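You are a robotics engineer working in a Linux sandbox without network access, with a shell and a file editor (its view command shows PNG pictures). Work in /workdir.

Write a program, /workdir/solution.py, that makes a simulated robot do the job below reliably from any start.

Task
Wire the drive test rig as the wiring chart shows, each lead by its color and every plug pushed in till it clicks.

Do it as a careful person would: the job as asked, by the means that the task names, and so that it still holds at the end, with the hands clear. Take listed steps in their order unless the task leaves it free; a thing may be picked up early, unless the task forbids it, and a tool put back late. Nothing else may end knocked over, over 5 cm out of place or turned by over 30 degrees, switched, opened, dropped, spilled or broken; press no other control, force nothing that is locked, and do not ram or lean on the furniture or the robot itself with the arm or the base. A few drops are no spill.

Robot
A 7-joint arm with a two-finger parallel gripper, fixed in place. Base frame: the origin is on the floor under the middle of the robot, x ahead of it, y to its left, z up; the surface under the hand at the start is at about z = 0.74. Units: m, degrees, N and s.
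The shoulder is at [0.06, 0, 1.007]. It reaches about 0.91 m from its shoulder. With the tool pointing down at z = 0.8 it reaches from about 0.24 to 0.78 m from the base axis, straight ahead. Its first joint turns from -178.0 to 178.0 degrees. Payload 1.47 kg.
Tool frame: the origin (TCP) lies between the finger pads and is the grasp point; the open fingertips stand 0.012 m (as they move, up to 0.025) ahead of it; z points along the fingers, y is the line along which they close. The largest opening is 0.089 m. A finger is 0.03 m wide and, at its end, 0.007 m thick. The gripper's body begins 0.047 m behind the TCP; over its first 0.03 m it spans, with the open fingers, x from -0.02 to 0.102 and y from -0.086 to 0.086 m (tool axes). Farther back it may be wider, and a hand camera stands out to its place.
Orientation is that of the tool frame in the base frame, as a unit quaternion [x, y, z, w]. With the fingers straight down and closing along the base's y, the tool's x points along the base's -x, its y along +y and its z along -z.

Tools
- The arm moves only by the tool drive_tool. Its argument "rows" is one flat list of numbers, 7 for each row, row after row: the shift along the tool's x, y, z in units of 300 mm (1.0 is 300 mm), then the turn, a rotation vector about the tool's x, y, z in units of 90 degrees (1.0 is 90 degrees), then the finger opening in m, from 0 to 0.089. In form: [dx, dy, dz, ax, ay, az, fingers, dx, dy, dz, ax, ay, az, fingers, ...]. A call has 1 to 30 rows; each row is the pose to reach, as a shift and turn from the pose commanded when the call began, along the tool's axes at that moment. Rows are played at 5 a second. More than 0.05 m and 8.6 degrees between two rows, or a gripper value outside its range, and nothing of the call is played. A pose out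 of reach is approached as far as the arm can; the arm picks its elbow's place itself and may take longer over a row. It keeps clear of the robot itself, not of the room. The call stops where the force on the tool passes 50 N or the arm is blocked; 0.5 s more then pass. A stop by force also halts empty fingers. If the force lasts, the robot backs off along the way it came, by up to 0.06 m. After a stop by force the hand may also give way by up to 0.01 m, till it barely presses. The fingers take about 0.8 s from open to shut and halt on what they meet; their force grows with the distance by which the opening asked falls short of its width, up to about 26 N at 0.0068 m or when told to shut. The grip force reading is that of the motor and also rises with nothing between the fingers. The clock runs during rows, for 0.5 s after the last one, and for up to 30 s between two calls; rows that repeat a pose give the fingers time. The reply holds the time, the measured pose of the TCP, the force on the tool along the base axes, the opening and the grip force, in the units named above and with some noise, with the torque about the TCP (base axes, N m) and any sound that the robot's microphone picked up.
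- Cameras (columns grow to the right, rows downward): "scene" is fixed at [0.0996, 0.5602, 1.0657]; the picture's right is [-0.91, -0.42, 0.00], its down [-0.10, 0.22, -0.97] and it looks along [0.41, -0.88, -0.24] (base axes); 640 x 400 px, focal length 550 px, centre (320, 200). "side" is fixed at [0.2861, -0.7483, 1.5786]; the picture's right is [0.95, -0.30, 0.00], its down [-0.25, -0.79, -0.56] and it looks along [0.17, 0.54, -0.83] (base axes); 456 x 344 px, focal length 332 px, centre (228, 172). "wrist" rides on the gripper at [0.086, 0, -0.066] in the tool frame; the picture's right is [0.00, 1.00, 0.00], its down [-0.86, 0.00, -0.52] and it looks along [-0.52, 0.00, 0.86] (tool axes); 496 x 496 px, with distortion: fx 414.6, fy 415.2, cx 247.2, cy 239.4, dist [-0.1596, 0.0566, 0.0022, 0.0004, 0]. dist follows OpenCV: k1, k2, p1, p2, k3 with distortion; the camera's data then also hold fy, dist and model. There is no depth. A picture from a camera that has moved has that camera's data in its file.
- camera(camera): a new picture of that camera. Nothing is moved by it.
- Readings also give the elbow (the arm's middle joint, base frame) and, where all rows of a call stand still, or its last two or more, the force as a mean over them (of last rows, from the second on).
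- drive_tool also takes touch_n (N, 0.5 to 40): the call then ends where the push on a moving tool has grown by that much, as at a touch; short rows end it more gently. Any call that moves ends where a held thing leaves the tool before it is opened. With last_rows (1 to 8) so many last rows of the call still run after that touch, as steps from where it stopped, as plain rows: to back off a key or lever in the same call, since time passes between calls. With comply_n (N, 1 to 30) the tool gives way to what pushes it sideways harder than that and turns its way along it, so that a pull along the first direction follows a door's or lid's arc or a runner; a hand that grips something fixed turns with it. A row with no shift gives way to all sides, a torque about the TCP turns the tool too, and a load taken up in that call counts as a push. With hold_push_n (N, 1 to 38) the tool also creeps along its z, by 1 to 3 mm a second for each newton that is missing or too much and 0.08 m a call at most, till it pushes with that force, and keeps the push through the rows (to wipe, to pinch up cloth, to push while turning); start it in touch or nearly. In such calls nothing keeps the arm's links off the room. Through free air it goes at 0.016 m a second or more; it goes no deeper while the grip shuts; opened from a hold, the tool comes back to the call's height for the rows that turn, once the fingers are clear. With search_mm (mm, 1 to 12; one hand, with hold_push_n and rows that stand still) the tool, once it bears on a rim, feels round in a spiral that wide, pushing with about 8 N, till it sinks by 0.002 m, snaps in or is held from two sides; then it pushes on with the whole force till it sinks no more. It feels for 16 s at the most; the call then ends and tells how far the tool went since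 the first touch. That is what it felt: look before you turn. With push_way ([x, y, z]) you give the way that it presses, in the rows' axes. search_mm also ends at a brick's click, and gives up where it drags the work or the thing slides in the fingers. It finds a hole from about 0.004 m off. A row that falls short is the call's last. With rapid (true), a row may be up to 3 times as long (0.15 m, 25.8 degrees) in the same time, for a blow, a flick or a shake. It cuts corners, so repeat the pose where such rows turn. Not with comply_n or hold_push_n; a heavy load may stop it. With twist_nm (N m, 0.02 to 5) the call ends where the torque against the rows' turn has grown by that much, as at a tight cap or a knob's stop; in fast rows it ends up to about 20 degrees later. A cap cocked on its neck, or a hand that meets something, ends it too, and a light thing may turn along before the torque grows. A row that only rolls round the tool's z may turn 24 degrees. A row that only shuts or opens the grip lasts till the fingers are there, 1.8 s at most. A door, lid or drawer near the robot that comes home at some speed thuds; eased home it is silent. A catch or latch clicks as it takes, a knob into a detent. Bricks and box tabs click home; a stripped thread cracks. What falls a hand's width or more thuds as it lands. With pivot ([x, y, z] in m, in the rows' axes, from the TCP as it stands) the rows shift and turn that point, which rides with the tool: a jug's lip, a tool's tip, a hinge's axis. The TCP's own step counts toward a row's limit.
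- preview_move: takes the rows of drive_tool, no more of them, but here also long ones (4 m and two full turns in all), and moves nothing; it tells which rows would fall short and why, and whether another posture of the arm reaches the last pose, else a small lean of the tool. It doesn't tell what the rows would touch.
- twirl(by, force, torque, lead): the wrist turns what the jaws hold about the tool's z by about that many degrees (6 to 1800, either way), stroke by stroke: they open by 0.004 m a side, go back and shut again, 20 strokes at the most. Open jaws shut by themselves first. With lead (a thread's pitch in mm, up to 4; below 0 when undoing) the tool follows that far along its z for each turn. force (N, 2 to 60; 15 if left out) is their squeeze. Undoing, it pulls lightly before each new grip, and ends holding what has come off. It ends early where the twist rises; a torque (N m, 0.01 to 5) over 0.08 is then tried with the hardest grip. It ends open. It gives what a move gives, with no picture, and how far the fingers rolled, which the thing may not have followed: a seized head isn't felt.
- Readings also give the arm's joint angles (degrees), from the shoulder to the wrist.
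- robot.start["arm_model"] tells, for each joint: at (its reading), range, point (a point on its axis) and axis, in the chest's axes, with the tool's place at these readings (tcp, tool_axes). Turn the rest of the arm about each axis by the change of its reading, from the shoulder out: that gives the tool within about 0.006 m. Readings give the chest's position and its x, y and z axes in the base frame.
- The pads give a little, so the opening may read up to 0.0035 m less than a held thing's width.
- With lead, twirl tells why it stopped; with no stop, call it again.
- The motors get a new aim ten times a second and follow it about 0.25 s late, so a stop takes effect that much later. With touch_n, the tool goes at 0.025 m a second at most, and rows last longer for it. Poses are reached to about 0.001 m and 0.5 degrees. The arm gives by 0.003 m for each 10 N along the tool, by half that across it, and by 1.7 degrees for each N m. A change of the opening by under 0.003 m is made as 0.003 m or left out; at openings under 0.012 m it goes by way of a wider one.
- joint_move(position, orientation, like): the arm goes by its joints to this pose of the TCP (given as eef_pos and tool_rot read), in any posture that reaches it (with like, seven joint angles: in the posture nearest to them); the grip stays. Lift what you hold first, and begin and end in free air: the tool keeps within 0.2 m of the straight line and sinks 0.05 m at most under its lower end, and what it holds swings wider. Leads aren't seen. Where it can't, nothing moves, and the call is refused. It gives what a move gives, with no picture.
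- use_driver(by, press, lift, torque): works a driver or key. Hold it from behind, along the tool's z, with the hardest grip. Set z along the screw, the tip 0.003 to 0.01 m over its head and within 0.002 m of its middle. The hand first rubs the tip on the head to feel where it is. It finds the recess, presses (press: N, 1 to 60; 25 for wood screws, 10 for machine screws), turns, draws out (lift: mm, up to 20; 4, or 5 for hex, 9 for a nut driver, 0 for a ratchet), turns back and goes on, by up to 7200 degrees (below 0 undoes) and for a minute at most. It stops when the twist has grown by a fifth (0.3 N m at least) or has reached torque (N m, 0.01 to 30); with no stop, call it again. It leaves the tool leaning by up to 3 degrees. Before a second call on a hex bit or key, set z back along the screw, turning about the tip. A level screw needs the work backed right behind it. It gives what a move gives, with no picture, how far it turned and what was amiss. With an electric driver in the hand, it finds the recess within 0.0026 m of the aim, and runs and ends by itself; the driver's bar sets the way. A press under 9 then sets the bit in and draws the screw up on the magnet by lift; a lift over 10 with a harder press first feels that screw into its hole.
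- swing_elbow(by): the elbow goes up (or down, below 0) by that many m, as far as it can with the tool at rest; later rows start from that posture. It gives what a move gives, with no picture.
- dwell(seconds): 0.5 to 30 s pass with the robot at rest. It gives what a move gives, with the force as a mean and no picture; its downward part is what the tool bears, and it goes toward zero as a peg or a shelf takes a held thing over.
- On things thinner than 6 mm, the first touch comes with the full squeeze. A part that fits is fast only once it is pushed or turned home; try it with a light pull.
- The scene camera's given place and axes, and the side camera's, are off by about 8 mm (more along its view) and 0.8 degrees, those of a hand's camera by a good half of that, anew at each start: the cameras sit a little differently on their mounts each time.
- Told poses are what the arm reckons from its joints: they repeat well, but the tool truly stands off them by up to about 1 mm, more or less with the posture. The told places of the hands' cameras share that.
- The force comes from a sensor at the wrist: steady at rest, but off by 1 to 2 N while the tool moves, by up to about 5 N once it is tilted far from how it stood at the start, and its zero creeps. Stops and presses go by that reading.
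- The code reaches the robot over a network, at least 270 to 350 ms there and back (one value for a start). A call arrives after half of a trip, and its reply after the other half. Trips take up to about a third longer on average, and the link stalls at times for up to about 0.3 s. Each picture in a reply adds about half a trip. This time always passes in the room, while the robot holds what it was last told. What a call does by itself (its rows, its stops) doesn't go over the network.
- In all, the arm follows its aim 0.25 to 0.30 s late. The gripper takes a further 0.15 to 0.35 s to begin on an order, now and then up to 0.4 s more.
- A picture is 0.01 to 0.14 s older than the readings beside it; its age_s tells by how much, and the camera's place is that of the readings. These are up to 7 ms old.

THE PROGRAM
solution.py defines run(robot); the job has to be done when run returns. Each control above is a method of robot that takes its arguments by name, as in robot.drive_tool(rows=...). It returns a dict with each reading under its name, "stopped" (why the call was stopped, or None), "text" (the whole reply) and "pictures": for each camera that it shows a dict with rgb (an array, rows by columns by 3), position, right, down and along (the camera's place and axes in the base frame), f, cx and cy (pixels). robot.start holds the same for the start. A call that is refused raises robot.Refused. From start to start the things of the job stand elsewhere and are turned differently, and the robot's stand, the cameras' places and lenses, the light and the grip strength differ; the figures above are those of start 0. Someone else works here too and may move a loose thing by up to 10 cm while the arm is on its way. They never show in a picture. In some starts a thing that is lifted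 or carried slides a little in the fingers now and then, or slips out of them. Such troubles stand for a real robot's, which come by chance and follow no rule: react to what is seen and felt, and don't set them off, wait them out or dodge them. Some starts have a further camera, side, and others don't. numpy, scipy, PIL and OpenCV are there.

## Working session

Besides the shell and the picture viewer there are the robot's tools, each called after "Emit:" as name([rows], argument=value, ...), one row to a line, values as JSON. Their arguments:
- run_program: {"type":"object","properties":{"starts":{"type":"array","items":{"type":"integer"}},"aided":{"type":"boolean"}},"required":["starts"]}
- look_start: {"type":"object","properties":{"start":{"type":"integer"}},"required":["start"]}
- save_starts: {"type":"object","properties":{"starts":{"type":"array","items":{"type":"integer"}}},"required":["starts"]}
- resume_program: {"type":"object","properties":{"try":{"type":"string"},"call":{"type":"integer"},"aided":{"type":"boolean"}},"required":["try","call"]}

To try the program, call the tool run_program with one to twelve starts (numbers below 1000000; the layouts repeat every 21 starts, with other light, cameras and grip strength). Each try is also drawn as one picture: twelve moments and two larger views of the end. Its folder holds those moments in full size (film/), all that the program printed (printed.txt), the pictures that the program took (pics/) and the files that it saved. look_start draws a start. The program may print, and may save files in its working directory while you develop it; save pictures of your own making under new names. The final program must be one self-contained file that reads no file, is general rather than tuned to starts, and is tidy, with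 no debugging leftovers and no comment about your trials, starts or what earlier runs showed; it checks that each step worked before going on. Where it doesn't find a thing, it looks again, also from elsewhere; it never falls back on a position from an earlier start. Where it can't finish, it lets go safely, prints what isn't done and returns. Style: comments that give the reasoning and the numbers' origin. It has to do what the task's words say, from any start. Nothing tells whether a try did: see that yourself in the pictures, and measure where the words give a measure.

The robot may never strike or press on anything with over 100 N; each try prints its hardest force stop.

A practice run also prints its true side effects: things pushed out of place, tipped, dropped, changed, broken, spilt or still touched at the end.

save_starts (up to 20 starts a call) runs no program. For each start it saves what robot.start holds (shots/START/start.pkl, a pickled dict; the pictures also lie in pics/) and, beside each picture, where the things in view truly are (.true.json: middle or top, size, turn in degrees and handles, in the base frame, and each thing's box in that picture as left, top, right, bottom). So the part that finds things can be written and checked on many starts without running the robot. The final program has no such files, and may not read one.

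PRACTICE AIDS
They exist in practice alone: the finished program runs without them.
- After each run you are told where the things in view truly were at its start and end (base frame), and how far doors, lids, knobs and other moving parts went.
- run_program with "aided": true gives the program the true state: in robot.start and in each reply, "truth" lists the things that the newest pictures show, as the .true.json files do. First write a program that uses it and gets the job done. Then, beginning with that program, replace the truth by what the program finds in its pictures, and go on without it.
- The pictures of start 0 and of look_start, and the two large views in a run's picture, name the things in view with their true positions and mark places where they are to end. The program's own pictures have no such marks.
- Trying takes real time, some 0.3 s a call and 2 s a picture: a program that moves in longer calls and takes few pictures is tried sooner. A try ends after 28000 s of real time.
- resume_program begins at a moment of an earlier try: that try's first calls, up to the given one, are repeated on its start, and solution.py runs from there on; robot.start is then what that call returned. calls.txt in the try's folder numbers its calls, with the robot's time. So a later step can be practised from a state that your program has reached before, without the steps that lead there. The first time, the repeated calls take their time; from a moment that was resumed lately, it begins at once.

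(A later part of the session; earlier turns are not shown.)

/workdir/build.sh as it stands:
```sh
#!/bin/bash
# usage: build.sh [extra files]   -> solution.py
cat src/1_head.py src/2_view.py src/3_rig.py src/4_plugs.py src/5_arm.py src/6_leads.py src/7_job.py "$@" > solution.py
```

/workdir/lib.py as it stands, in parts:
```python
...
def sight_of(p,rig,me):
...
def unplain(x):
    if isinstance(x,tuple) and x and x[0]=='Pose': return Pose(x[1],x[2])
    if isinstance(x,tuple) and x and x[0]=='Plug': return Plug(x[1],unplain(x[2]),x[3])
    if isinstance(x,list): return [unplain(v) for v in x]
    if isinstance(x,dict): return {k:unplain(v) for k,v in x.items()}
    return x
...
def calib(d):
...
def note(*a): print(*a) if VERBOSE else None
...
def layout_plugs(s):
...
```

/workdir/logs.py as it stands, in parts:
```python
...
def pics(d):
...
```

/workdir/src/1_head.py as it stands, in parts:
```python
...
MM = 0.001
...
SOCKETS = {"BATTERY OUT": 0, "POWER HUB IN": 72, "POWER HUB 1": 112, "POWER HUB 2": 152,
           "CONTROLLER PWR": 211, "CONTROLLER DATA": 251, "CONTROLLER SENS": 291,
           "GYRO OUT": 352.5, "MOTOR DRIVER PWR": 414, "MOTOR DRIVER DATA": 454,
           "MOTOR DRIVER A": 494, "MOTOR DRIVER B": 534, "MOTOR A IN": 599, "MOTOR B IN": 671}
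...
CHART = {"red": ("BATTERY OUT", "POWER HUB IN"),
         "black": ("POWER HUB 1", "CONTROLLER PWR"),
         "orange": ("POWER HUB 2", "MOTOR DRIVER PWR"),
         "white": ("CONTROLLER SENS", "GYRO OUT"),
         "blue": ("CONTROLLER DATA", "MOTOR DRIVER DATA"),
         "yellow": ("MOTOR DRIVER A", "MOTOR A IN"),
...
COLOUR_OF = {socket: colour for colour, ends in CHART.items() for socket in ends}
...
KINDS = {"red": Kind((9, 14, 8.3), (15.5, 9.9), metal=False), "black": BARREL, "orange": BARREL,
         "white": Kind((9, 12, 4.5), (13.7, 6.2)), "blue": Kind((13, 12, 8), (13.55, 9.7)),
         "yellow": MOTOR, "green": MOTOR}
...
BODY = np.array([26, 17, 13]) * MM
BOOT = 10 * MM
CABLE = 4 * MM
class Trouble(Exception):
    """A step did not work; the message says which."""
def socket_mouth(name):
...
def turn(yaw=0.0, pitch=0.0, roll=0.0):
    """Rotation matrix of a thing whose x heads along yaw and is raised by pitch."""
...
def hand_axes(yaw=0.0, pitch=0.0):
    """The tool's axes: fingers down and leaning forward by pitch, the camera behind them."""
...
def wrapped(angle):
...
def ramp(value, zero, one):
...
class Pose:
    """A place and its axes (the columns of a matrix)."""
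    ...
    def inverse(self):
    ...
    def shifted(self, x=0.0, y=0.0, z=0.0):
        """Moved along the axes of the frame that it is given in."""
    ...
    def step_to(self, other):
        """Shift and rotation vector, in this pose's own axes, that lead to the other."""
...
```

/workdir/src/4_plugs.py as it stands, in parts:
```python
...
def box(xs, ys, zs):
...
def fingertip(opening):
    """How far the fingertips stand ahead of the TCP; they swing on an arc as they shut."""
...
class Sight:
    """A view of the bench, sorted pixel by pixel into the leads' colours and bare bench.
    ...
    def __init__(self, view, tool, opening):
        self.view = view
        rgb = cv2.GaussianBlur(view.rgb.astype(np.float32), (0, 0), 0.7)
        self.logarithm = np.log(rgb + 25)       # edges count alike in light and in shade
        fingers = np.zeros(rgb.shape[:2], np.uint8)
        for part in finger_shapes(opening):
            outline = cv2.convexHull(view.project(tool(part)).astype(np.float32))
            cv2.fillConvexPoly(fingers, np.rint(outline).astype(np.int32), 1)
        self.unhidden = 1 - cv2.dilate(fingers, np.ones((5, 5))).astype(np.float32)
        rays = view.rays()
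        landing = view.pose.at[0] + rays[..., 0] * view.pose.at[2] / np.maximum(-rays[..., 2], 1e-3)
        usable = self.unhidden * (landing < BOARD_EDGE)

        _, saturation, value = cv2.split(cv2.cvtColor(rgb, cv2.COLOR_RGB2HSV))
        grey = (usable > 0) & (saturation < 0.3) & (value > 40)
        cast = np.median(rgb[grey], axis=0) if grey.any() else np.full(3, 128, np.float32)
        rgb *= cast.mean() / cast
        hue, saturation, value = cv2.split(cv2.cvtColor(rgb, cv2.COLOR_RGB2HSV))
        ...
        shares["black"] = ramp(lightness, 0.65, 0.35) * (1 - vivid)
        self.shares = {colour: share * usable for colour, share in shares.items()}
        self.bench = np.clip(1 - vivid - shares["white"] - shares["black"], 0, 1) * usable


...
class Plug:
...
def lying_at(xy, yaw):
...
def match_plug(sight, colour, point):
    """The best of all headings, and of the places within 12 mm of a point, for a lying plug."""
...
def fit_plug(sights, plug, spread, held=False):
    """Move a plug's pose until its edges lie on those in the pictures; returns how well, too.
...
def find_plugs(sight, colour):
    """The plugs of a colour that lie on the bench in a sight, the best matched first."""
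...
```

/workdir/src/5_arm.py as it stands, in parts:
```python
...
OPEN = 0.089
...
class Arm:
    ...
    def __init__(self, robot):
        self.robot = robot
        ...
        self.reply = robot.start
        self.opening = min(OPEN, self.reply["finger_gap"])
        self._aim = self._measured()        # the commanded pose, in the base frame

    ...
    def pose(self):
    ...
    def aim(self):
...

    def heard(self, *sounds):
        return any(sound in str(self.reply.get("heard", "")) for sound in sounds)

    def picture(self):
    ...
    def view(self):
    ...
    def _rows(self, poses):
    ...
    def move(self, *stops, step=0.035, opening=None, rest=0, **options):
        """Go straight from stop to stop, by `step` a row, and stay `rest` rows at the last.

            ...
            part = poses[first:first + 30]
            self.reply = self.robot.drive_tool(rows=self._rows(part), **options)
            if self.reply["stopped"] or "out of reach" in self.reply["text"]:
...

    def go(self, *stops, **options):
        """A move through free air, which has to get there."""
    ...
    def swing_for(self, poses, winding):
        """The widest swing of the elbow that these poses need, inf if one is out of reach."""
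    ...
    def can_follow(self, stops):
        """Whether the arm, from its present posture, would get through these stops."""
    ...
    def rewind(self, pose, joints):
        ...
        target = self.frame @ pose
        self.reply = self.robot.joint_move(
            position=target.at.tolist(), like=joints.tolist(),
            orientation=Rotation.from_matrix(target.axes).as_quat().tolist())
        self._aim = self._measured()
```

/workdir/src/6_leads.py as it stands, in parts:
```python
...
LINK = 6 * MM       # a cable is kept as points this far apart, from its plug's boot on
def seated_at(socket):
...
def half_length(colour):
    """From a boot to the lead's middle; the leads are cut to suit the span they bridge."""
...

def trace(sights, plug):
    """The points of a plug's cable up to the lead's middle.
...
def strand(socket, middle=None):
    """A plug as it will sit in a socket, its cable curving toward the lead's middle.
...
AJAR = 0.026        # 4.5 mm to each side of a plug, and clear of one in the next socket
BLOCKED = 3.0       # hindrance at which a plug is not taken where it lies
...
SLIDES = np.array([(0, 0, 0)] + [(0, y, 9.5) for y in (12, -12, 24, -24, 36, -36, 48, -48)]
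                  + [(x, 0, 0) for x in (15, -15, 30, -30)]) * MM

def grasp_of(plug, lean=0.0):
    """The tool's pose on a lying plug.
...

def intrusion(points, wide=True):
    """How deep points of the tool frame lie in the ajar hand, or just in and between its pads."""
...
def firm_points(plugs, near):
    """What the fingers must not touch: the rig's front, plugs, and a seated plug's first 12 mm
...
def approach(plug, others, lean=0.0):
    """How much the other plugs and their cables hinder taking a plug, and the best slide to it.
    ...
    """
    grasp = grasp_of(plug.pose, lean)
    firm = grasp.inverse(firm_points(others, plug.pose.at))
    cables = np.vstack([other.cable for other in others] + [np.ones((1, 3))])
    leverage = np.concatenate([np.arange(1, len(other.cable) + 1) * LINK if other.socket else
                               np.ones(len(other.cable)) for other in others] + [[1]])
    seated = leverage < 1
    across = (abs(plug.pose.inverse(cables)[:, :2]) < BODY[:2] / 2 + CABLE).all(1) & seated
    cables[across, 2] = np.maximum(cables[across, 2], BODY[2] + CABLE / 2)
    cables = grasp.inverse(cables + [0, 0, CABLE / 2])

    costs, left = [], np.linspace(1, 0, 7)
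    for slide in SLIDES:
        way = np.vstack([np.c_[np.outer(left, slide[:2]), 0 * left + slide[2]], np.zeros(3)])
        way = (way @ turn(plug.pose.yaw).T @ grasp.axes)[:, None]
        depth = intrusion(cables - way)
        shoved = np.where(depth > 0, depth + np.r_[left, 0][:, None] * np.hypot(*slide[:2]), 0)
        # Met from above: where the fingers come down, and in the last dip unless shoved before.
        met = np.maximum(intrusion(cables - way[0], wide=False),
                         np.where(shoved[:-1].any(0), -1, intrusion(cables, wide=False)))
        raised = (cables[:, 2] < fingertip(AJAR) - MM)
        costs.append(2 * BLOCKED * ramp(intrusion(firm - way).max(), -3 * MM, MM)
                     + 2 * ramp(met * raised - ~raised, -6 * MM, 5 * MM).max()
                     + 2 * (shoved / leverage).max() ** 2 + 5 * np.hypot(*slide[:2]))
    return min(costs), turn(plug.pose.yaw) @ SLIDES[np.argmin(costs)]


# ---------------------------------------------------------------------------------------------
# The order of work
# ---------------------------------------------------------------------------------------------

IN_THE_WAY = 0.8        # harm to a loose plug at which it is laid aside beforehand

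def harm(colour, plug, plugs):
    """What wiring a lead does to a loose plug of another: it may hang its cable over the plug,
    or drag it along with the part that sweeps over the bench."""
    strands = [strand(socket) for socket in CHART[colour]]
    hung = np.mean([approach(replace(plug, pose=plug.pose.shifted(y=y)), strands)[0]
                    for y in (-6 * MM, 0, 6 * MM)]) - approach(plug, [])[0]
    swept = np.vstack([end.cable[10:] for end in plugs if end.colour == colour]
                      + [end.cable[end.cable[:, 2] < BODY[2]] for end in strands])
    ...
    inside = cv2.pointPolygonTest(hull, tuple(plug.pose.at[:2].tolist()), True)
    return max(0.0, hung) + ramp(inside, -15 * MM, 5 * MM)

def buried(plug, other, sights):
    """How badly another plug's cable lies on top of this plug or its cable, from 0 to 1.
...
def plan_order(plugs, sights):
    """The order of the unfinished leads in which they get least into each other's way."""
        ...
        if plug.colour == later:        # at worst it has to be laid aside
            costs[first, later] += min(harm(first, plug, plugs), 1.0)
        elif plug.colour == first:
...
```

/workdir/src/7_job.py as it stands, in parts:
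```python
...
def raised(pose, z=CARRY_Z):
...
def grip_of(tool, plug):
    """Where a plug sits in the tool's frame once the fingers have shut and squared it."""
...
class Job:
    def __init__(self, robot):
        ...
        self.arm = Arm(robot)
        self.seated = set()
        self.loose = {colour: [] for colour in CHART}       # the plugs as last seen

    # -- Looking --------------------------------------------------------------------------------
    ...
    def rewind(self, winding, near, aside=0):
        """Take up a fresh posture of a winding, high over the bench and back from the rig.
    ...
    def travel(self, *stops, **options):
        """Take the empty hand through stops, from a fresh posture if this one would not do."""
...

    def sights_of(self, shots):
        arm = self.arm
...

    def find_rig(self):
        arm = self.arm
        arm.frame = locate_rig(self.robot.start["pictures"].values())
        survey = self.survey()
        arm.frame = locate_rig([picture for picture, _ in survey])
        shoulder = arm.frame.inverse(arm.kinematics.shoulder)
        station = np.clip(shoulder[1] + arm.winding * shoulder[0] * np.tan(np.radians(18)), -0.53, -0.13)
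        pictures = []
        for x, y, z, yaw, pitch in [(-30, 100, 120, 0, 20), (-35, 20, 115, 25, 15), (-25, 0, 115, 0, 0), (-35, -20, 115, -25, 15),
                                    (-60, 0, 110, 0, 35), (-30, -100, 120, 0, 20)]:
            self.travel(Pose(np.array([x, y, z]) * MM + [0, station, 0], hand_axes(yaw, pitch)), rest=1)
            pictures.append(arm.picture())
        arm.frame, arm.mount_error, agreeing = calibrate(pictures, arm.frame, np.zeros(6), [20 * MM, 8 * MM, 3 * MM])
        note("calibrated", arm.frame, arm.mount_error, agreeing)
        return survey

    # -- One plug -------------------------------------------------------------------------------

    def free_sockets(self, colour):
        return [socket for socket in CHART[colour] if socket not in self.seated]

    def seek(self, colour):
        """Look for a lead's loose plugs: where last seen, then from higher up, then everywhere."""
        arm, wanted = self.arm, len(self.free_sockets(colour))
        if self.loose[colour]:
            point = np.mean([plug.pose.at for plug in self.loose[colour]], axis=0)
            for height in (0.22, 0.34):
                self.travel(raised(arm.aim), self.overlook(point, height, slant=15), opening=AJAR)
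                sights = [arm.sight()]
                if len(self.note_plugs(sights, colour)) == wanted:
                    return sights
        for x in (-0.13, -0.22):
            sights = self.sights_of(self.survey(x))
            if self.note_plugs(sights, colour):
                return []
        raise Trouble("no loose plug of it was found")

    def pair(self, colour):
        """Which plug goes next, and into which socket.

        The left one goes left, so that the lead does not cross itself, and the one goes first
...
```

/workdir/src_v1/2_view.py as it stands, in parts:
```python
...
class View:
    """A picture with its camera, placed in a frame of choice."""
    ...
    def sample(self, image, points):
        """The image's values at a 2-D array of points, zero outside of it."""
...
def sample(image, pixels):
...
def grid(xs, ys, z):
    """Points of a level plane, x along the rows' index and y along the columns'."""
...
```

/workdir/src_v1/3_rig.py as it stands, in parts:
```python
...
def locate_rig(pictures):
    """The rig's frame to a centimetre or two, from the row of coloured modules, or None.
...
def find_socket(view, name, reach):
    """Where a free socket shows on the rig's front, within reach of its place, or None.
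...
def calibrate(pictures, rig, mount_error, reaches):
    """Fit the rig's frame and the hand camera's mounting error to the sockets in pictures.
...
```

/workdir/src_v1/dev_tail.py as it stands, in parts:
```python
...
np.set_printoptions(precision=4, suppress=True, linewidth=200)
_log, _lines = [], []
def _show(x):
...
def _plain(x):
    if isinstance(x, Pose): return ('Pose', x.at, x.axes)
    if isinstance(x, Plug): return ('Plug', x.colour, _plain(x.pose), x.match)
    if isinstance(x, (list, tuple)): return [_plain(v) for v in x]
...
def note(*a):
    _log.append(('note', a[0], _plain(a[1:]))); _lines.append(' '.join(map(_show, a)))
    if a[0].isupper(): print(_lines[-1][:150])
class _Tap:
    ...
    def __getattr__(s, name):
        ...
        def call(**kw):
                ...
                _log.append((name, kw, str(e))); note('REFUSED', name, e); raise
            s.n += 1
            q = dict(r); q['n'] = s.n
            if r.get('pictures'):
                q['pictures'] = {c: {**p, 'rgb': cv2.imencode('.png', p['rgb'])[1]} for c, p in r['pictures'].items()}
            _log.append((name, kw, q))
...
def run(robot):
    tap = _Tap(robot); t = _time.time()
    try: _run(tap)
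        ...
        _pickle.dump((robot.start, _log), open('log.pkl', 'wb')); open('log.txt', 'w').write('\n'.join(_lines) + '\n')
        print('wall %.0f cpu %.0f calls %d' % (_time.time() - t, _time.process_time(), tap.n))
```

```bash
cd /workdir && python3 - <<'E'
s=open('src/6_leads.py').read()
a=s.index('def grasp_of'); b=s.index('def intrusion')
s=s[:a]+'''def grasp_of(plug, lean=0.0, clearance=CABLE + MM):
    """The tool's pose on a lying plug, with the fingertips `clearance` over the bench.

    The fingers' front corners stay 3 mm behind the body's front, so that the plug goes home
    before they meet the module.
    """
    front, rear = box((-15 * MM, 15 * MM), (0,), (fingertip(BODY[1]),)) @ hand_axes(0, lean).T
    at = plug.at + turn(plug.yaw) @ [BODY[0] / 2 - 3 * MM - front[0], 0, 0]
    return Pose(np.r_[at[:2], clearance - rear[2]], hand_axes(plug.yaw, lean))


def beside(plug, others, reach):
    """Whether one of the others' cables passes within reach of a plug's body."""
    return any((abs(plug.pose.inverse(other.cable)[:, :2]) < BODY[:2] / 2 + reach).all(1).any()
               for other in others)


'''+s[b:]
a=s.index('    grasp = grasp_of(plug.pose, lean)\n    firm'); b=s.index('# ----',a)
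s=s[:a]+'''    grasp = grasp_of(plug.pose, lean)
    others = [other for other in others if beside(plug, [other], 0.08)]
    firm = grasp.inverse(firm_points(others, plug.pose.at))
    firm = firm[np.linalg.norm(firm, axis=1) < 0.12]
    cables, leverage = [np.ones((1, 3))], [[1.0]]
    for other in others:
        cable = other.cable + [0, 0, CABLE / 2]         # its upper side
        if other.socket:    # wired after the plug came to lie here, so it runs over it
            over = (abs(plug.pose.inverse(cable)[:, :2]) < BODY[:2] / 2 + CABLE).all(1)
            cable[over, 2] = np.maximum(cable[over, 2], BODY[2] + CABLE)
        cables.append(grasp.inverse(cable))
        leverage.append(np.arange(1, len(cable) + 1) * LINK if other.socket else np.ones(len(cable)))
    cables, leverage = np.vstack(cables), np.concatenate(leverage)
    high = cables[:, 2] < fingertip(AJAR) - MM

    # Axes: slide, stage on the way (the last is the dip onto the plug), point.
    left = np.r_[np.linspace(1, 0, 7), 0][:, None]
    ways = SLIDES[:, None] * np.c_[left, left, np.arange(8) < 7]
    lengths = np.linalg.norm(ways[..., :2], axis=-1, keepdims=True)
    ways = (ways @ turn(plug.pose.yaw).T @ grasp.axes)[:, :, None]
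    depths = intrusion(cables - ways)
    shoved = np.where(depths > 0, depths + lengths, 0)
    between = intrusion(cables - ways, wide=False)
    caught = np.maximum(between[:, 0], np.where(shoved[:, :-1].any(1), -1, between[:, -1]))
    costs = (2 * BLOCKED * ramp(intrusion(firm - ways).max((1, 2), initial=-1), -3 * MM, MM)
             + 2 * (high * ramp(caught, -6 * MM, 5 * MM)).max(1)
             + 2 * (shoved / leverage).max((1, 2)) ** 2 + 5 * lengths[:, 0, 0])
    return costs.min(), SLIDES[costs.argmin()]


'''+s[b:]
s+='''def free_spot(plug, plugs, before=()):
    """The best place nearby to lay a plug, clear also of the leads wired before it, and its harm."""
    others = [other for other in plugs if other is not plug]
    middle, best = plug.cable[-1], (np.inf, None, None)
    for x, aside in product((-0.07, -0.095, -0.12), np.arange(-0.11, 0.115, 0.01)):
        at = np.array([x, np.clip(plug.pose.at[1] + aside, -0.73, 0.05), BODY[2] / 2])
        heading = np.degrees(np.arctan2(*(at - middle)[1::-1]))
        spot = replace(plug, pose=lying_at(at, np.clip(heading / 2, -20, 20)))
        slack = half_length(plug.colour) + BODY[0] / 2 + BOOT - np.linalg.norm(at - middle)
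        effort = (3 * np.linalg.norm(at - plug.pose.at) + 5 * max(0, slack - 0.02)
                  + 0.5 * beside(spot, others, CABLE))
        for other in others:
            effort += 2 * ramp(np.linalg.norm(other.pose.at - at), 0.045, 0.03)
            if other.colour == plug.colour:     # the lead must not come to cross itself
                effort += (at - other.pose.at)[1] * (plug.pose.at - other.pose.at)[1] < 0
        if effort < best[0]:
            left = approach(spot, others)[0] + sum(harm(first, spot, plugs) for first in before)
            best = min(best, (effort + left, spot, left), key=lambda entry: entry[0])
    return best[1:]


'''
s=s.replace('''    strands = [strand(socket) for socket in CHART[colour]]
    hung''','''    strands = [strand(socket) for socket in CHART[colour]]
    if not beside(plug, strands + [end for end in plugs if end.colour == colour], 0.12):
        return 0.0
    hung''')
s=s.replace('''def trace(sights''','''def in_socket(sights, socket):
    """How clearly a cable of the right colour leaves a socket, from 0 to 1."""
    stub = seated_at(socket)(grid(-np.arange(22, 40, 2) * MM, np.arange(-4, 4.1) * MM, -MM))
    return np.mean([sight.view.sample(sight.shares[COLOUR_OF[socket]], stub).max(1).mean()
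                    for sight in sights
                    if sight.view.sample(sight.unhidden, stub).min() > 0.99] or [0])


def trace(sights''')
open('src/6_leads.py','w').write(s)

s=open('src/5_arm.py').read()
s=s.replace('''        self.opening = min(''','''        self.sounds = []                    # all that was heard since it was last emptied
        self.opening = min(''')
s=s.replace('''    def heard(self, *sounds):
        return any(sound in str(self.reply.get("heard", "")) for sound in sounds)
''','''    def heard(self, *words):
        return any(word in sound for sound in self.sounds for word in words)

    def _note(self, reply):
        self.reply = reply
        if reply.get("heard"):
            self.sounds.append(str(reply["heard"]))
''')
s=s.replace("self.reply = self.robot.drive_tool(rows=self._rows(part), **options)","self._note(self.robot.drive_tool(rows=self._rows(part), **options))")
s=s.replace('''        self.reply = self.robot.joint_move(
            position=target.at.tolist(), like=joints.tolist(),
            orientation=Rotation.from_matrix(target.axes).as_quat().tolist())''','''        self._note(self.robot.joint_move(
            position=target.at.tolist(), like=joints.tolist(),
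            orientation=Rotation.from_matrix(target.axes).as_quat().tolist()))''')
open('src/5_arm.py','w').write(s)

s=open('src/7_job.py').read()
s=s.replace('''        self.seated = set()
        self.loose = {colour: [] for colour in CHART}       # the plugs as last seen
''','''        self.latched = set()        # sockets whose latch was heard to take
        self.plugs = []             # seated and loose, as last seen
        self.sights = []            # what they were seen in
        self.held = None            # the plug in the fingers and its pose in the tool's frame
        self.tries = dict.fromkeys(CHART, 0)
''')
a=s.index('    def sights_of(')
s=s[:a]+'''    def find_rig(self):
        arm = self.arm
        arm.frame = locate_rig(self.robot.start["pictures"].values())
        survey = self.survey()
        arm.frame = locate_rig([picture for picture, _ in survey])
        shoulder = arm.frame.inverse(arm.kinematics.shoulder)
        station = np.clip(shoulder[1] + arm.winding * shoulder[0] * np.tan(np.radians(18)), -0.53, -0.13)
        pictures = []
        for x, y, z, yaw, pitch in [(-30, 100, 120, 0, 20), (-35, 20, 115, 25, 15), (-25, 0, 115, 0, 0), (-35, -20, 115, -25, 15),
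                                    (-60, 0, 110, 0, 35), (-30, -100, 120, 0, 20)]:
            self.travel(Pose(np.array([x, y, z]) * MM + [0, station, 0], hand_axes(yaw, pitch)), rest=1)
            pictures.append(arm.picture())
        arm.frame, arm.mount_error, agreeing = calibrate(pictures, arm.frame, np.zeros(6), [20 * MM, 8 * MM, 3 * MM])
        note("calibrated", arm.frame, arm.mount_error, agreeing)

    def take_stock(self):
        """Survey the bench: which sockets hold their plugs, and where the other plugs lie."""
        arm = self.arm
        self.sights = [Sight(View(picture, arm.frame, arm.mount_error), arm.frame.inverse @ tool, OPEN)
                       for picture, tool in self.survey()]
        evidence = {socket: in_socket(self.sights, socket) for socket in SOCKETS}
        note("evidence", np.array(list(evidence.values())), np.array([s in self.latched for s in SOCKETS]) * 1)
        for socket in list(self.latched):
            if evidence[socket] < 0.4:
                note("OUT", socket, evidence[socket], arm.sounds)
                self.latched.remove(socket)
        arm.sounds.clear()
        plugs = [Plug(COLOUR_OF[socket], seated_at(socket), socket=socket) for socket in self.latched]
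        for colour in CHART:
            wanted, found = len(self.free_sockets(colour)), []
            for plug in sorted((plug for sight in self.sights if wanted
                                for plug in find_plugs(sight, colour)), key=lambda plug: -plug.match):
                if plug.match > 0.55 and all(np.linalg.norm(plug.pose.at - other.pose.at) > 14 * MM for other in found):
                    found.append(plug)
            if len(found) < wanted:
                note("MISSING", colour)
            plugs += found[:wanted]
        self.plugs = [replace(plug, cable=trace(self.sights, plug)) for plug in plugs]
        note("stock", self.plugs)

    # -- Deciding -------------------------------------------------------------------------------

    def free_sockets(self, colour):
        return [socket for socket in CHART[colour] if socket not in self.latched]

    def loose(self, colour):
        return [plug for plug in self.plugs if plug.colour == colour and not plug.socket]

    def around(self, plug):
        return [other for other in self.plugs if other is not plug]

    def pair(self, colour):
        """Which plug of a lead goes next, and into which socket.

        The left one goes left, so that the lead does not cross itself.  That one goes first
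        whose way is short and whose cable will not hang over the other.
        """
        plugs, sockets = self.loose(colour), self.free_sockets(colour)
        if len(plugs) < 2:
            return plugs[0], min(sockets, key=lambda s: abs(socket_mouth(s)[1] - plugs[0].pose.at[1]))
        left = sum(plug.pose.axes[:, 1] for plug in plugs)
        plugs.sort(key=lambda plug: -plug.pose.at @ left)
        costs = [(approach(plug, self.around(plug))[0] > BLOCKED) * 10
                 + approach(mate, [strand(socket, plug.cable[-1])])[0]
                 + 4 * np.linalg.norm((socket_mouth(socket) - plug.pose.at)[:2])
                 for plug, mate, socket in zip(plugs, plugs[::-1], sockets)]
        note("pair", np.array(costs))
        return plugs[np.argmin(costs)], sockets[np.argmin(costs)]

    def next_step(self):
        """Lay aside a plug that is in the next lead's way, or else connect one of its plugs."""
        order = [colour for colour in plan_order(self.plugs, self.sights) if self.tries[colour] < 6]
        if not order:
            return False
        begun = [colour for colour in order if len(self.free_sockets(colour)) == 1]
        order = begun + [colour for colour in order if colour not in begun]
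        note("order", order)
        first, options = order[0], []
        for index, colour in enumerate(order[1:], 1):
            for plug in self.loose(colour):
                threat = harm(first, plug, self.plugs)
                if threat > IN_THE_WAY and self.tries[colour] < 4 and not begun and approach(plug, self.around(plug))[0] < 1.5 and not any(
                        buried(plug, other, self.sights) > 0.5 for other in self.around(plug) if other.colour != colour):
                    spot, left = free_spot(plug, self.plugs, order[:index])
                    note("threat", plug, threat, spot, left)
                    if left < threat - 0.3:
                        options.append((left, plug, spot))
        if options:
            _, plug, spot = min(options, key=lambda option: option[0])
            self.tries[plug.colour] += 1
            note("ASIDE", plug, spot.pose)
            self.take(plug, spot.pose)
            self.lay_down(spot.pose)
        else:
            self.tries[first] += 1
            self.connect(*self.pair(first))
        return True

    # -- Handling a plug ------------------------------------------------------------------------

    def prepare(self, plug, goal):
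        """Put the arm into a posture that takes a plug to a goal; returns the lean it needs."""
        arm, tried = self.arm, set()
        for lean in (0, 8, 15, 20, 25, 30):
            grasp = grasp_of(plug.pose, lean)
            end = goal @ grip_of(grasp, plug.pose).inverse
            route = [raised(grasp, 0.12), grasp, raised(grasp), raised(end.shifted(x=-0.04)),
                     end.shifted(x=-0.04), end.shifted(x=0.008)]
            swings = {winding: arm.swing_for([route[-1], route[0], route[1], route[3]], winding)
                      for winding in (1, -1)}
            note("swings", lean, swings, arm.winding)
            if swings[arm.winding] < 40 and arm.can_follow(route):
                return lean
            best = min(swings, key=swings.get)
            for aside in (0, 25):
                if swings[best] < 70:
                    self.rewind(best, plug.pose.at, aside)
                    if arm.can_follow(route):
                        return lean
        raise Trouble("no posture takes the plug to its place")

    def take(self, plug, goal):
        """Have a close look at a plug, take it and lift it."""
        arm, others = self.arm, self.around(plug)
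        lean = self.prepare(plug, goal)
        hover = raised(grasp_of(plug.pose, lean))
        arm.go(raised(hover, 0.12), hover, opening=AJAR)
        sight = arm.sight()
        seen = match_plug(sight, plug.colour, plug.pose.at)
        if seen.match < 0.45 or abs(wrapped(seen.pose.yaw - plug.pose.yaw)) > 25:
            raise Trouble("the plug was no longer where it had been seen")
        seen, fit = fit_plug([sight], seen, [2 * MM, 2 * MM, 1 * MM, 2, 3, 6])
        hindrance, slide = approach(seen, others, lean)
        note("take", seen, fit, plug.pose.step_to(seen.pose), hindrance, slide / MM)
        if hindrance > BLOCKED:
            raise Trouble("there was no room for the fingers")
        # The tips go as deep as they can; they stay over a cable that lies in their way.
        shallow = beside(seen, others, 16 * MM) and lean < 10
        grasp = grasp_of(seen.pose, lean, CABLE + MM if shallow else 2 * MM)
        slide = turn(grasp.yaw) @ slide
        start = grasp_of(seen.pose, lean).shifted(*slide)
        stops = [start, start.shifted(*-slide[:2]), grasp] if slide.any() else [grasp]
        arm.go(raised(start), raised(start, start.at[2] + (0.04 if hindrance > 0.1 else 0.015)))
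        if not arm.move(*stops, step=4 * MM, touch_n=3) and np.linalg.norm(arm.pose.at - grasp.at) > 4 * MM:
            raise Trouble("something lay in the fingers' way")
        tool = arm.pose
        arm.grip(0.0)
        if not -1.5 * MM < arm.gap - BODY[1] < 0.6 * MM:
            raise Trouble(f"the fingers shut to {arm.gap / MM:.1f} mm, not on the plug's sides")
        self.held = plug, grip_of(tool, seen.pose)
        self.sight_held()

    def carry(self, goal):
        """Bring the held plug to a pose, over everything else and minding the cable's pull."""
        arm = self.arm
        tool = goal @ self.held[1].inverse
        if not arm.move(raised(arm.aim), raised(tool), tool, step=0.01, touch_n=5):
            raise Trouble("the plug slipped out" if arm.gap < 10 * MM else "the lead caught on something")

    def lay_down(self, spot):
        arm = self.arm
        self.carry(spot.shifted(z=0.012))
        arm.move(arm.aim.shifted(z=-0.012), step=4 * MM, touch_n=2)
        self.release()

    def release(self):
        arm = self.arm
        arm.grip(AJAR)
        self.held = None
        arm.move(raised(arm.aim), step=0.015)

    def sight_held(self):
        """Where the held plug sits in the tool's frame by a fresh picture, and that picture."""
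        arm, (plug, grip) = self.arm, self.held
        sight = arm.sight()
        seen, fit = fit_plug([sight], Plug(plug.colour, arm.pose @ grip),
                             [3 * MM, 1 * MM, 3 * MM, 0, 6, 0], held=True)
        note("held", seen, fit, grip.step_to(arm.pose.inverse @ seen.pose), arm.pose, grip)
        return arm.pose.inverse @ seen.pose, sight

    def push(self, seat, nose):
        """Push in short stages until the latch snaps; returns whether it did."""
        arm = self.arm
        arm.go(seat.shifted(x=-nose - 5 * MM), step=0.01, rest=2)
        idle, sounds = arm.force, len(arm.sounds)
        for depth in np.arange(-nose + 2 * MM, 0.015, 2.5 * MM):
            if not arm.move(seat.shifted(x=depth), step=1.5 * MM, rest=2):
                break
            push, short = (idle - arm.force)[0], (seat.at - arm.pose.at)[0]
            note("push", round(depth / MM, 1), (seat.at - arm.pose.at) / MM, idle - arm.force, arm.reply.get("heard"))
            if any("snap" in sound or "click" in sound for sound in arm.sounds[sounds:]):
                arm.move(seat.shifted(x=-short), step=1.5 * MM)     # ease off before letting go
                return True
            if push > (12 if short > nose - 2.5 * MM else 30):
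                break
        arm.move(seat.shifted(x=-nose - 5 * MM), step=3 * MM)
        return False

    def connect(self, plug, socket):
        arm, home = self.arm, seated_at(socket)
        note("connect", socket, plug)
        self.take(plug, home)
        nose = KINDS[plug.colour].nose[0] * MM
        self.carry(home.shifted(x=-nose - 0.025))
        arm.go(arm.aim, rest=1)
        grip = self.held[1]
        seen, sight = self.sight_held()
        mouth = find_socket(sight.view, socket, 4 * MM)
        note("mouth", None if mouth is None else (mouth - socket_mouth(socket)) / MM)
        aside = 0.0 if mouth is None else np.clip(mouth[1] - (arm.pose @ seen).at[1] - (home.at[1] - (arm.pose @ grip).at[1]), -2 * MM, 2 * MM)
        if np.linalg.norm((seen.at - grip.at)[[0, 2]]) > 2.5 * MM:
            note("SLID", grip.step_to(seen))
            grip = Pose(seen.at * [1, 0, 1], seen.axes)
        seat = (home @ grip.inverse).shifted(y=aside)
        for y, z in [(0, 0), (0, 2.5), (0, -2.5), (0, 5), (0, -5), (2, 0), (-2, 0)]:
            if self.push(seat.shifted(y=y * MM, z=z * MM), nose):
                self.latched.add(socket)
                self.release()
                return
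            note("BLOCKED", socket, y, z)
        raise Trouble("the plug did not go in")

    def let_go(self):
        """Lay down whatever is in the fingers, and lift the hand clear."""
        arm = self.arm
        if self.held and arm.gap > 10 * MM:
            plug, grip = self.held
            try:
                self.lay_down(free_spot(replace(plug, pose=arm.pose @ grip), self.around(plug))[0].pose)
            except Trouble:
                pass
        self.release()

    def do(self):
        self.find_rig()
        while True:
            try:
                self.take_stock()
                if not self.next_step():
                    break
            except Trouble as trouble:
                note("TROUBLE", trouble)
                self.let_go()
        print("not seated:", set(SOCKETS) - self.latched)


def run(robot):
    Job(robot).do()
'''
open('src/7_job.py','w').write(s)
s=open('src/dev_tail.py').read()
s=s.replace("return ('Plug', x.colour, _plain(x.pose), x.match)","return ('Plug', x.colour, _plain(x.pose), x.match, x.socket, x.cable)")
s=s.replace("if a[0].isupper(): print(_lines[-1][:150])","if a[0].isupper(): _loud.append('#%d ' % _taps[0].n + _lines[-1][:170])")
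s=s.replace("_log, _lines = [], []","_log, _lines, _loud, _taps = [], [], [], []")
s=s.replace("tap = _Tap(robot);","tap = _Tap(robot); _taps.append(tap);")
s=s.replace("        print('wall","        open('loud.txt', 'w').write('\\n'.join(_loud) + '\\n')\n        print('wall")
s=s.replace("            s.n += 1\n","            s.n += 1\n            if s.n > 1500: raise RuntimeError('too many calls')\n            if 'pop' in str(r.get('heard')): note('POP')\n")
open('src/dev_tail.py','w').write(s)
s=open('lib.py').read()
s=s.replace("return Plug(x[1],unplain(x[2]),x[3])","return Plug(x[1],unplain(x[2]),*x[3:])")
open('lib.py','w').write(s)
E
cat > t_plan2.py <<'E'
import lib; from lib import *
import time,sys
for s in (0,6,8,9,10,12,13,16,20):
    P,rig,me,sights,plugs=layout_plugs(s)
    t=time.time(); order=plan_order(plugs,sights); out=[]
    for (i,a),(j,b) in combinations(enumerate(order),2):
        for p in plugs:
            if p.colour==b:
                h=harm(a,p,plugs)
                if h>0.8:
                    sp,left=free_spot(p,plugs,order[:j])
                    out.append('%s>%s(%d,%d):%.1f->(%d,%d):%.1f'%(a[:3],b[:3],p.pose.at[0]/MM,-p.pose.at[1]/MM,h,sp.pose.at[0]/MM,-sp.pose.at[1]/MM,left))
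    print(s,'%.1fs'%(time.time()-t),' '.join(c[:3] for c in order),'|',' '.join(out))
for s in (0,4,5,8):
    d=f'runs/009_start{s}'; P=pics(d); rig,me=calib(d); sights=[sight_of(p,rig,me) for p in P[-4:]]
    print(np.array([in_socket(sights,k) for k in SOCKETS]).round(2))
E
python3 t_plan2.py
```

```text
0 1.6s red whi ora bla blu yel gre | red>bla(-65,102):1.1->(-70,102):0.0 yel>gre(-171,599):1.0->(-95,629):0.0
6 1.5s red bla ora whi blu yel gre | ora>blu(-107,377):1.1->(-70,377):0.6
8 2.7s red whi ora bla blu yel gre | red>bla(-53,62):8.3->(-70,-37):0.0 blu>yel(-169,496):1.0->(-120,566):0.0 yel>gre(-45,506):10.1->(-120,616):0.0
9 1.2s ora bla red whi blu yel gre | yel>gre(-77,602):1.5->(-120,612):0.3
10 1.0s ora bla red whi blu yel gre | yel>gre(-48,638):4.0->(-70,628):0.0
12 1.8s bla whi blu ora red yel gre | bla>ora(-69,211):2.0->(-120,241):0.0
13 1.7s red ora bla whi blu yel gre | red>bla(-60,44):3.8->(-70,34):0.2 red>bla(-63,92):1.2->(-70,102):0.0 ora>blu(-68,395):1.1->(-120,405):0.4
16 1.6s whi yel blu ora bla red gre | whi>blu(-140,332):2.5->(-70,252):0.0 blu>ora(-125,267):1.1->(-70,227):0.0
20 1.9s red bla whi ora blu yel gre | bla>ora(-47,215):8.8->(-95,235):0.0 whi>ora(-43,263):7.0->(-70,253):0.0 ora>blu(-136,380):1.0->(-70,380):0.6
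[0.9  0.28 0.81 0.   0.   0.5  0.84 0.82 0.   0.88 0.91 0.   0.92 0.85]
[0.99 1.   0.95 0.   0.94 1.   0.95 0.96 0.89 0.89 0.9  0.76 0.89 0.  ]
[1.   0.94 0.   0.45 0.01 0.85 0.86 0.87 0.81 0.92 0.91 0.82 0.88 0.81]
[1.   1.   1.   0.99 0.83 0.76 1.   1.   0.94 0.72 0.   0.   0.89 0.86]
```

```bash
cd /workdir && python3 - <<'E'
s=open('src/4_plugs.py').read()
s=s.replace('''        self.shares = {colour: share * usable for colour, share in shares.items()}
''','''        self.colours = shares       # these take in the rig, too
        self.shares = {colour: share * usable for colour, share in shares.items()}
''')
open('src/4_plugs.py','w').write(s)
s=open('src/6_leads.py').read()
a=s.index('def in_socket'); b=s.index('def trace(')
s=s[:a]+'''def in_socket(sights, socket):
    """How clearly a plug of the right colour sits in a socket, from 0 to 1.

    The body's top and the cable's start both have to show, from every side that they are
    seen from: a module or a plug lying below may pass for them in one picture.
    """
    top, stub = (seated_at(socket)(grid(xs * MM, np.arange(-4, 4.1) * MM, z))
                 for xs, z in [(np.arange(-10, 6, 2), BODY[2] / 2), (np.arange(-38, -20, 2), -MM)])
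    return min((sight.view.sample(sight.colours[COLOUR_OF[socket]], part).max(1).mean()
                for sight, part in product(sights, (top, stub))
                if sight.view.sample(sight.unhidden, part).min() > 0.99), default=1)


'''+s[b:]
s=s.replace('''    return max(0.0, hung) + ramp(inside, -15 * MM, 5 * MM)''','''    gap = min(np.linalg.norm((end.cable - plug.pose.at)[:, :2], axis=1).min() for end in strands)
    return max(0.0, hung) + 0.3 * ramp(gap, 0.05, 0.02) + ramp(inside, -15 * MM, 5 * MM)''')
open('src/6_leads.py','w').write(s)
E
python3 t_plan2.py
```

```text
0 2.3s whi ora red bla blu yel gre | ora>bla(-86,144):0.9->(-120,124):0.0 red>bla(-65,102):1.3->(-70,102):0.2 yel>gre(-171,599):1.1->(-95,629):0.1
6 2.7s red whi bla ora blu yel gre | whi>ora(-135,326):2.5->(-70,316):1.0 whi>ora(-143,279):1.6->(-70,169):0.2 ora>blu(-107,377):1.4->(-70,317):0.9
8 2.8s red whi ora bla blu yel gre | red>bla(-53,62):8.6->(-70,-47):0.0 blu>yel(-169,496):1.0->(-120,566):0.0 yel>gre(-45,506):10.4->(-120,616):0.2
9 0.9s ora bla red whi blu yel gre | ora>blu(-117,408):0.8->(-120,408):0.4 yel>gre(-77,602):1.8->(-120,612):0.5
10 1.0s ora bla red whi blu yel gre | ora>blu(-124,400):0.9->(-70,440):0.3 yel>gre(-48,638):4.1->(-70,628):0.2
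12 1.2s bla whi blu ora red yel gre | bla>ora(-69,211):2.3->(-120,241):0.2
13 1.5s whi blu red ora bla yel gre | blu>ora(-63,239):5.4->(-95,239):0.7 red>bla(-60,44):4.0->(-70,-50):0.0 red>bla(-63,92):1.5->(-70,112):0.1
16 0.8s yel blu ora bla red whi gre | blu>ora(-125,267):1.4->(-70,227):0.3
20 1.4s red bla whi ora blu yel gre | bla>ora(-47,215):9.1->(-95,235):0.2 whi>ora(-43,263):7.2->(-95,253):0.1 ora>blu(-136,380):1.3->(-70,320):0.9
[1.   0.25 0.86 0.   0.   0.   1.   1.   0.   1.   1.   0.   1.   0.89]
[0.98 1.   0.87 0.   0.85 1.   1.   1.   1.   1.   1.   0.84 1.   0.  ]
[1.   1.   0.   0.   0.   1.   1.   1.   1.   1.   1.   0.84 1.   0.85]
[1.   1.   0.62 0.97 0.   0.71 1.   1.   1.   0.57 0.   0.   1.   0.97]
```

```bash
cd /workdir && sed -i 's/min(harm(first, plug, plugs), 1.0)/min(harm(first, plug, plugs), 1.4)/; s/^IN_THE_WAY = 0.8 /IN_THE_WAY = 1.0 /' src/6_leads.py && sed -i 's/h>0.8/h>1.0/; /^for s in (0,4,5,8)/,$d' t_plan2.py && python3 t_plan2.py && ./build.sh src/dev_tail.py && cat > st.py <<'E'
import sys,glob,re
for d in sorted(sum([glob.glob(f'runs/{a}*') for a in sys.argv[1:]],[]),key=lambda d:(d[:8],int(d.split('start')[1].split('_')[0]))):
    try: L=[l for l in open(d+'/loud.txt').read().split('\n') if l]
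    except FileNotFoundError: L=['no log']
    print('==',d,open(d+'/printed.txt').read().strip().replace('\n',' | ')[-300:])
    for l in L[:14]: print('   ',re.sub(r' +',' ',re.sub(r' p-?[\d.]+ r-?[\d.]+','',l))[:120])
    if len(L)>14: print('    ...',len(L))
E
```

```text
0 1.5s whi ora red bla blu yel gre | red>bla(-65,102):1.3->(-70,102):0.2 yel>gre(-171,599):1.1->(-95,629):0.1
6 1.6s red bla ora whi blu yel gre | ora>blu(-107,377):1.4->(-70,317):0.9
8 2.2s red whi ora bla blu yel gre | red>bla(-53,62):8.6->(-70,-47):0.0 yel>gre(-45,506):10.4->(-120,616):0.2
9 0.7s ora bla red whi blu yel gre | yel>gre(-77,602):1.8->(-120,612):0.5
10 0.6s ora bla red whi blu yel gre | yel>gre(-48,638):4.1->(-70,628):0.2
12 1.1s whi blu bla ora red yel gre | bla>ora(-69,211):2.3->(-120,241):0.2
13 1.6s red whi blu ora bla yel gre | red>bla(-60,44):4.0->(-70,-50):0.0 red>bla(-63,92):1.5->(-70,112):0.1 blu>ora(-63,239):5.4->(-95,239):0.7
16 0.9s yel blu ora bla red whi gre | blu>ora(-125,267):1.4->(-70,227):0.3
20 1.4s red bla whi ora blu yel gre | bla>ora(-47,215):9.1->(-95,235):0.2 whi>ora(-43,263):7.2->(-95,253):0.1 ora>blu(-136,380):1.3->(-70,320):0.9
```

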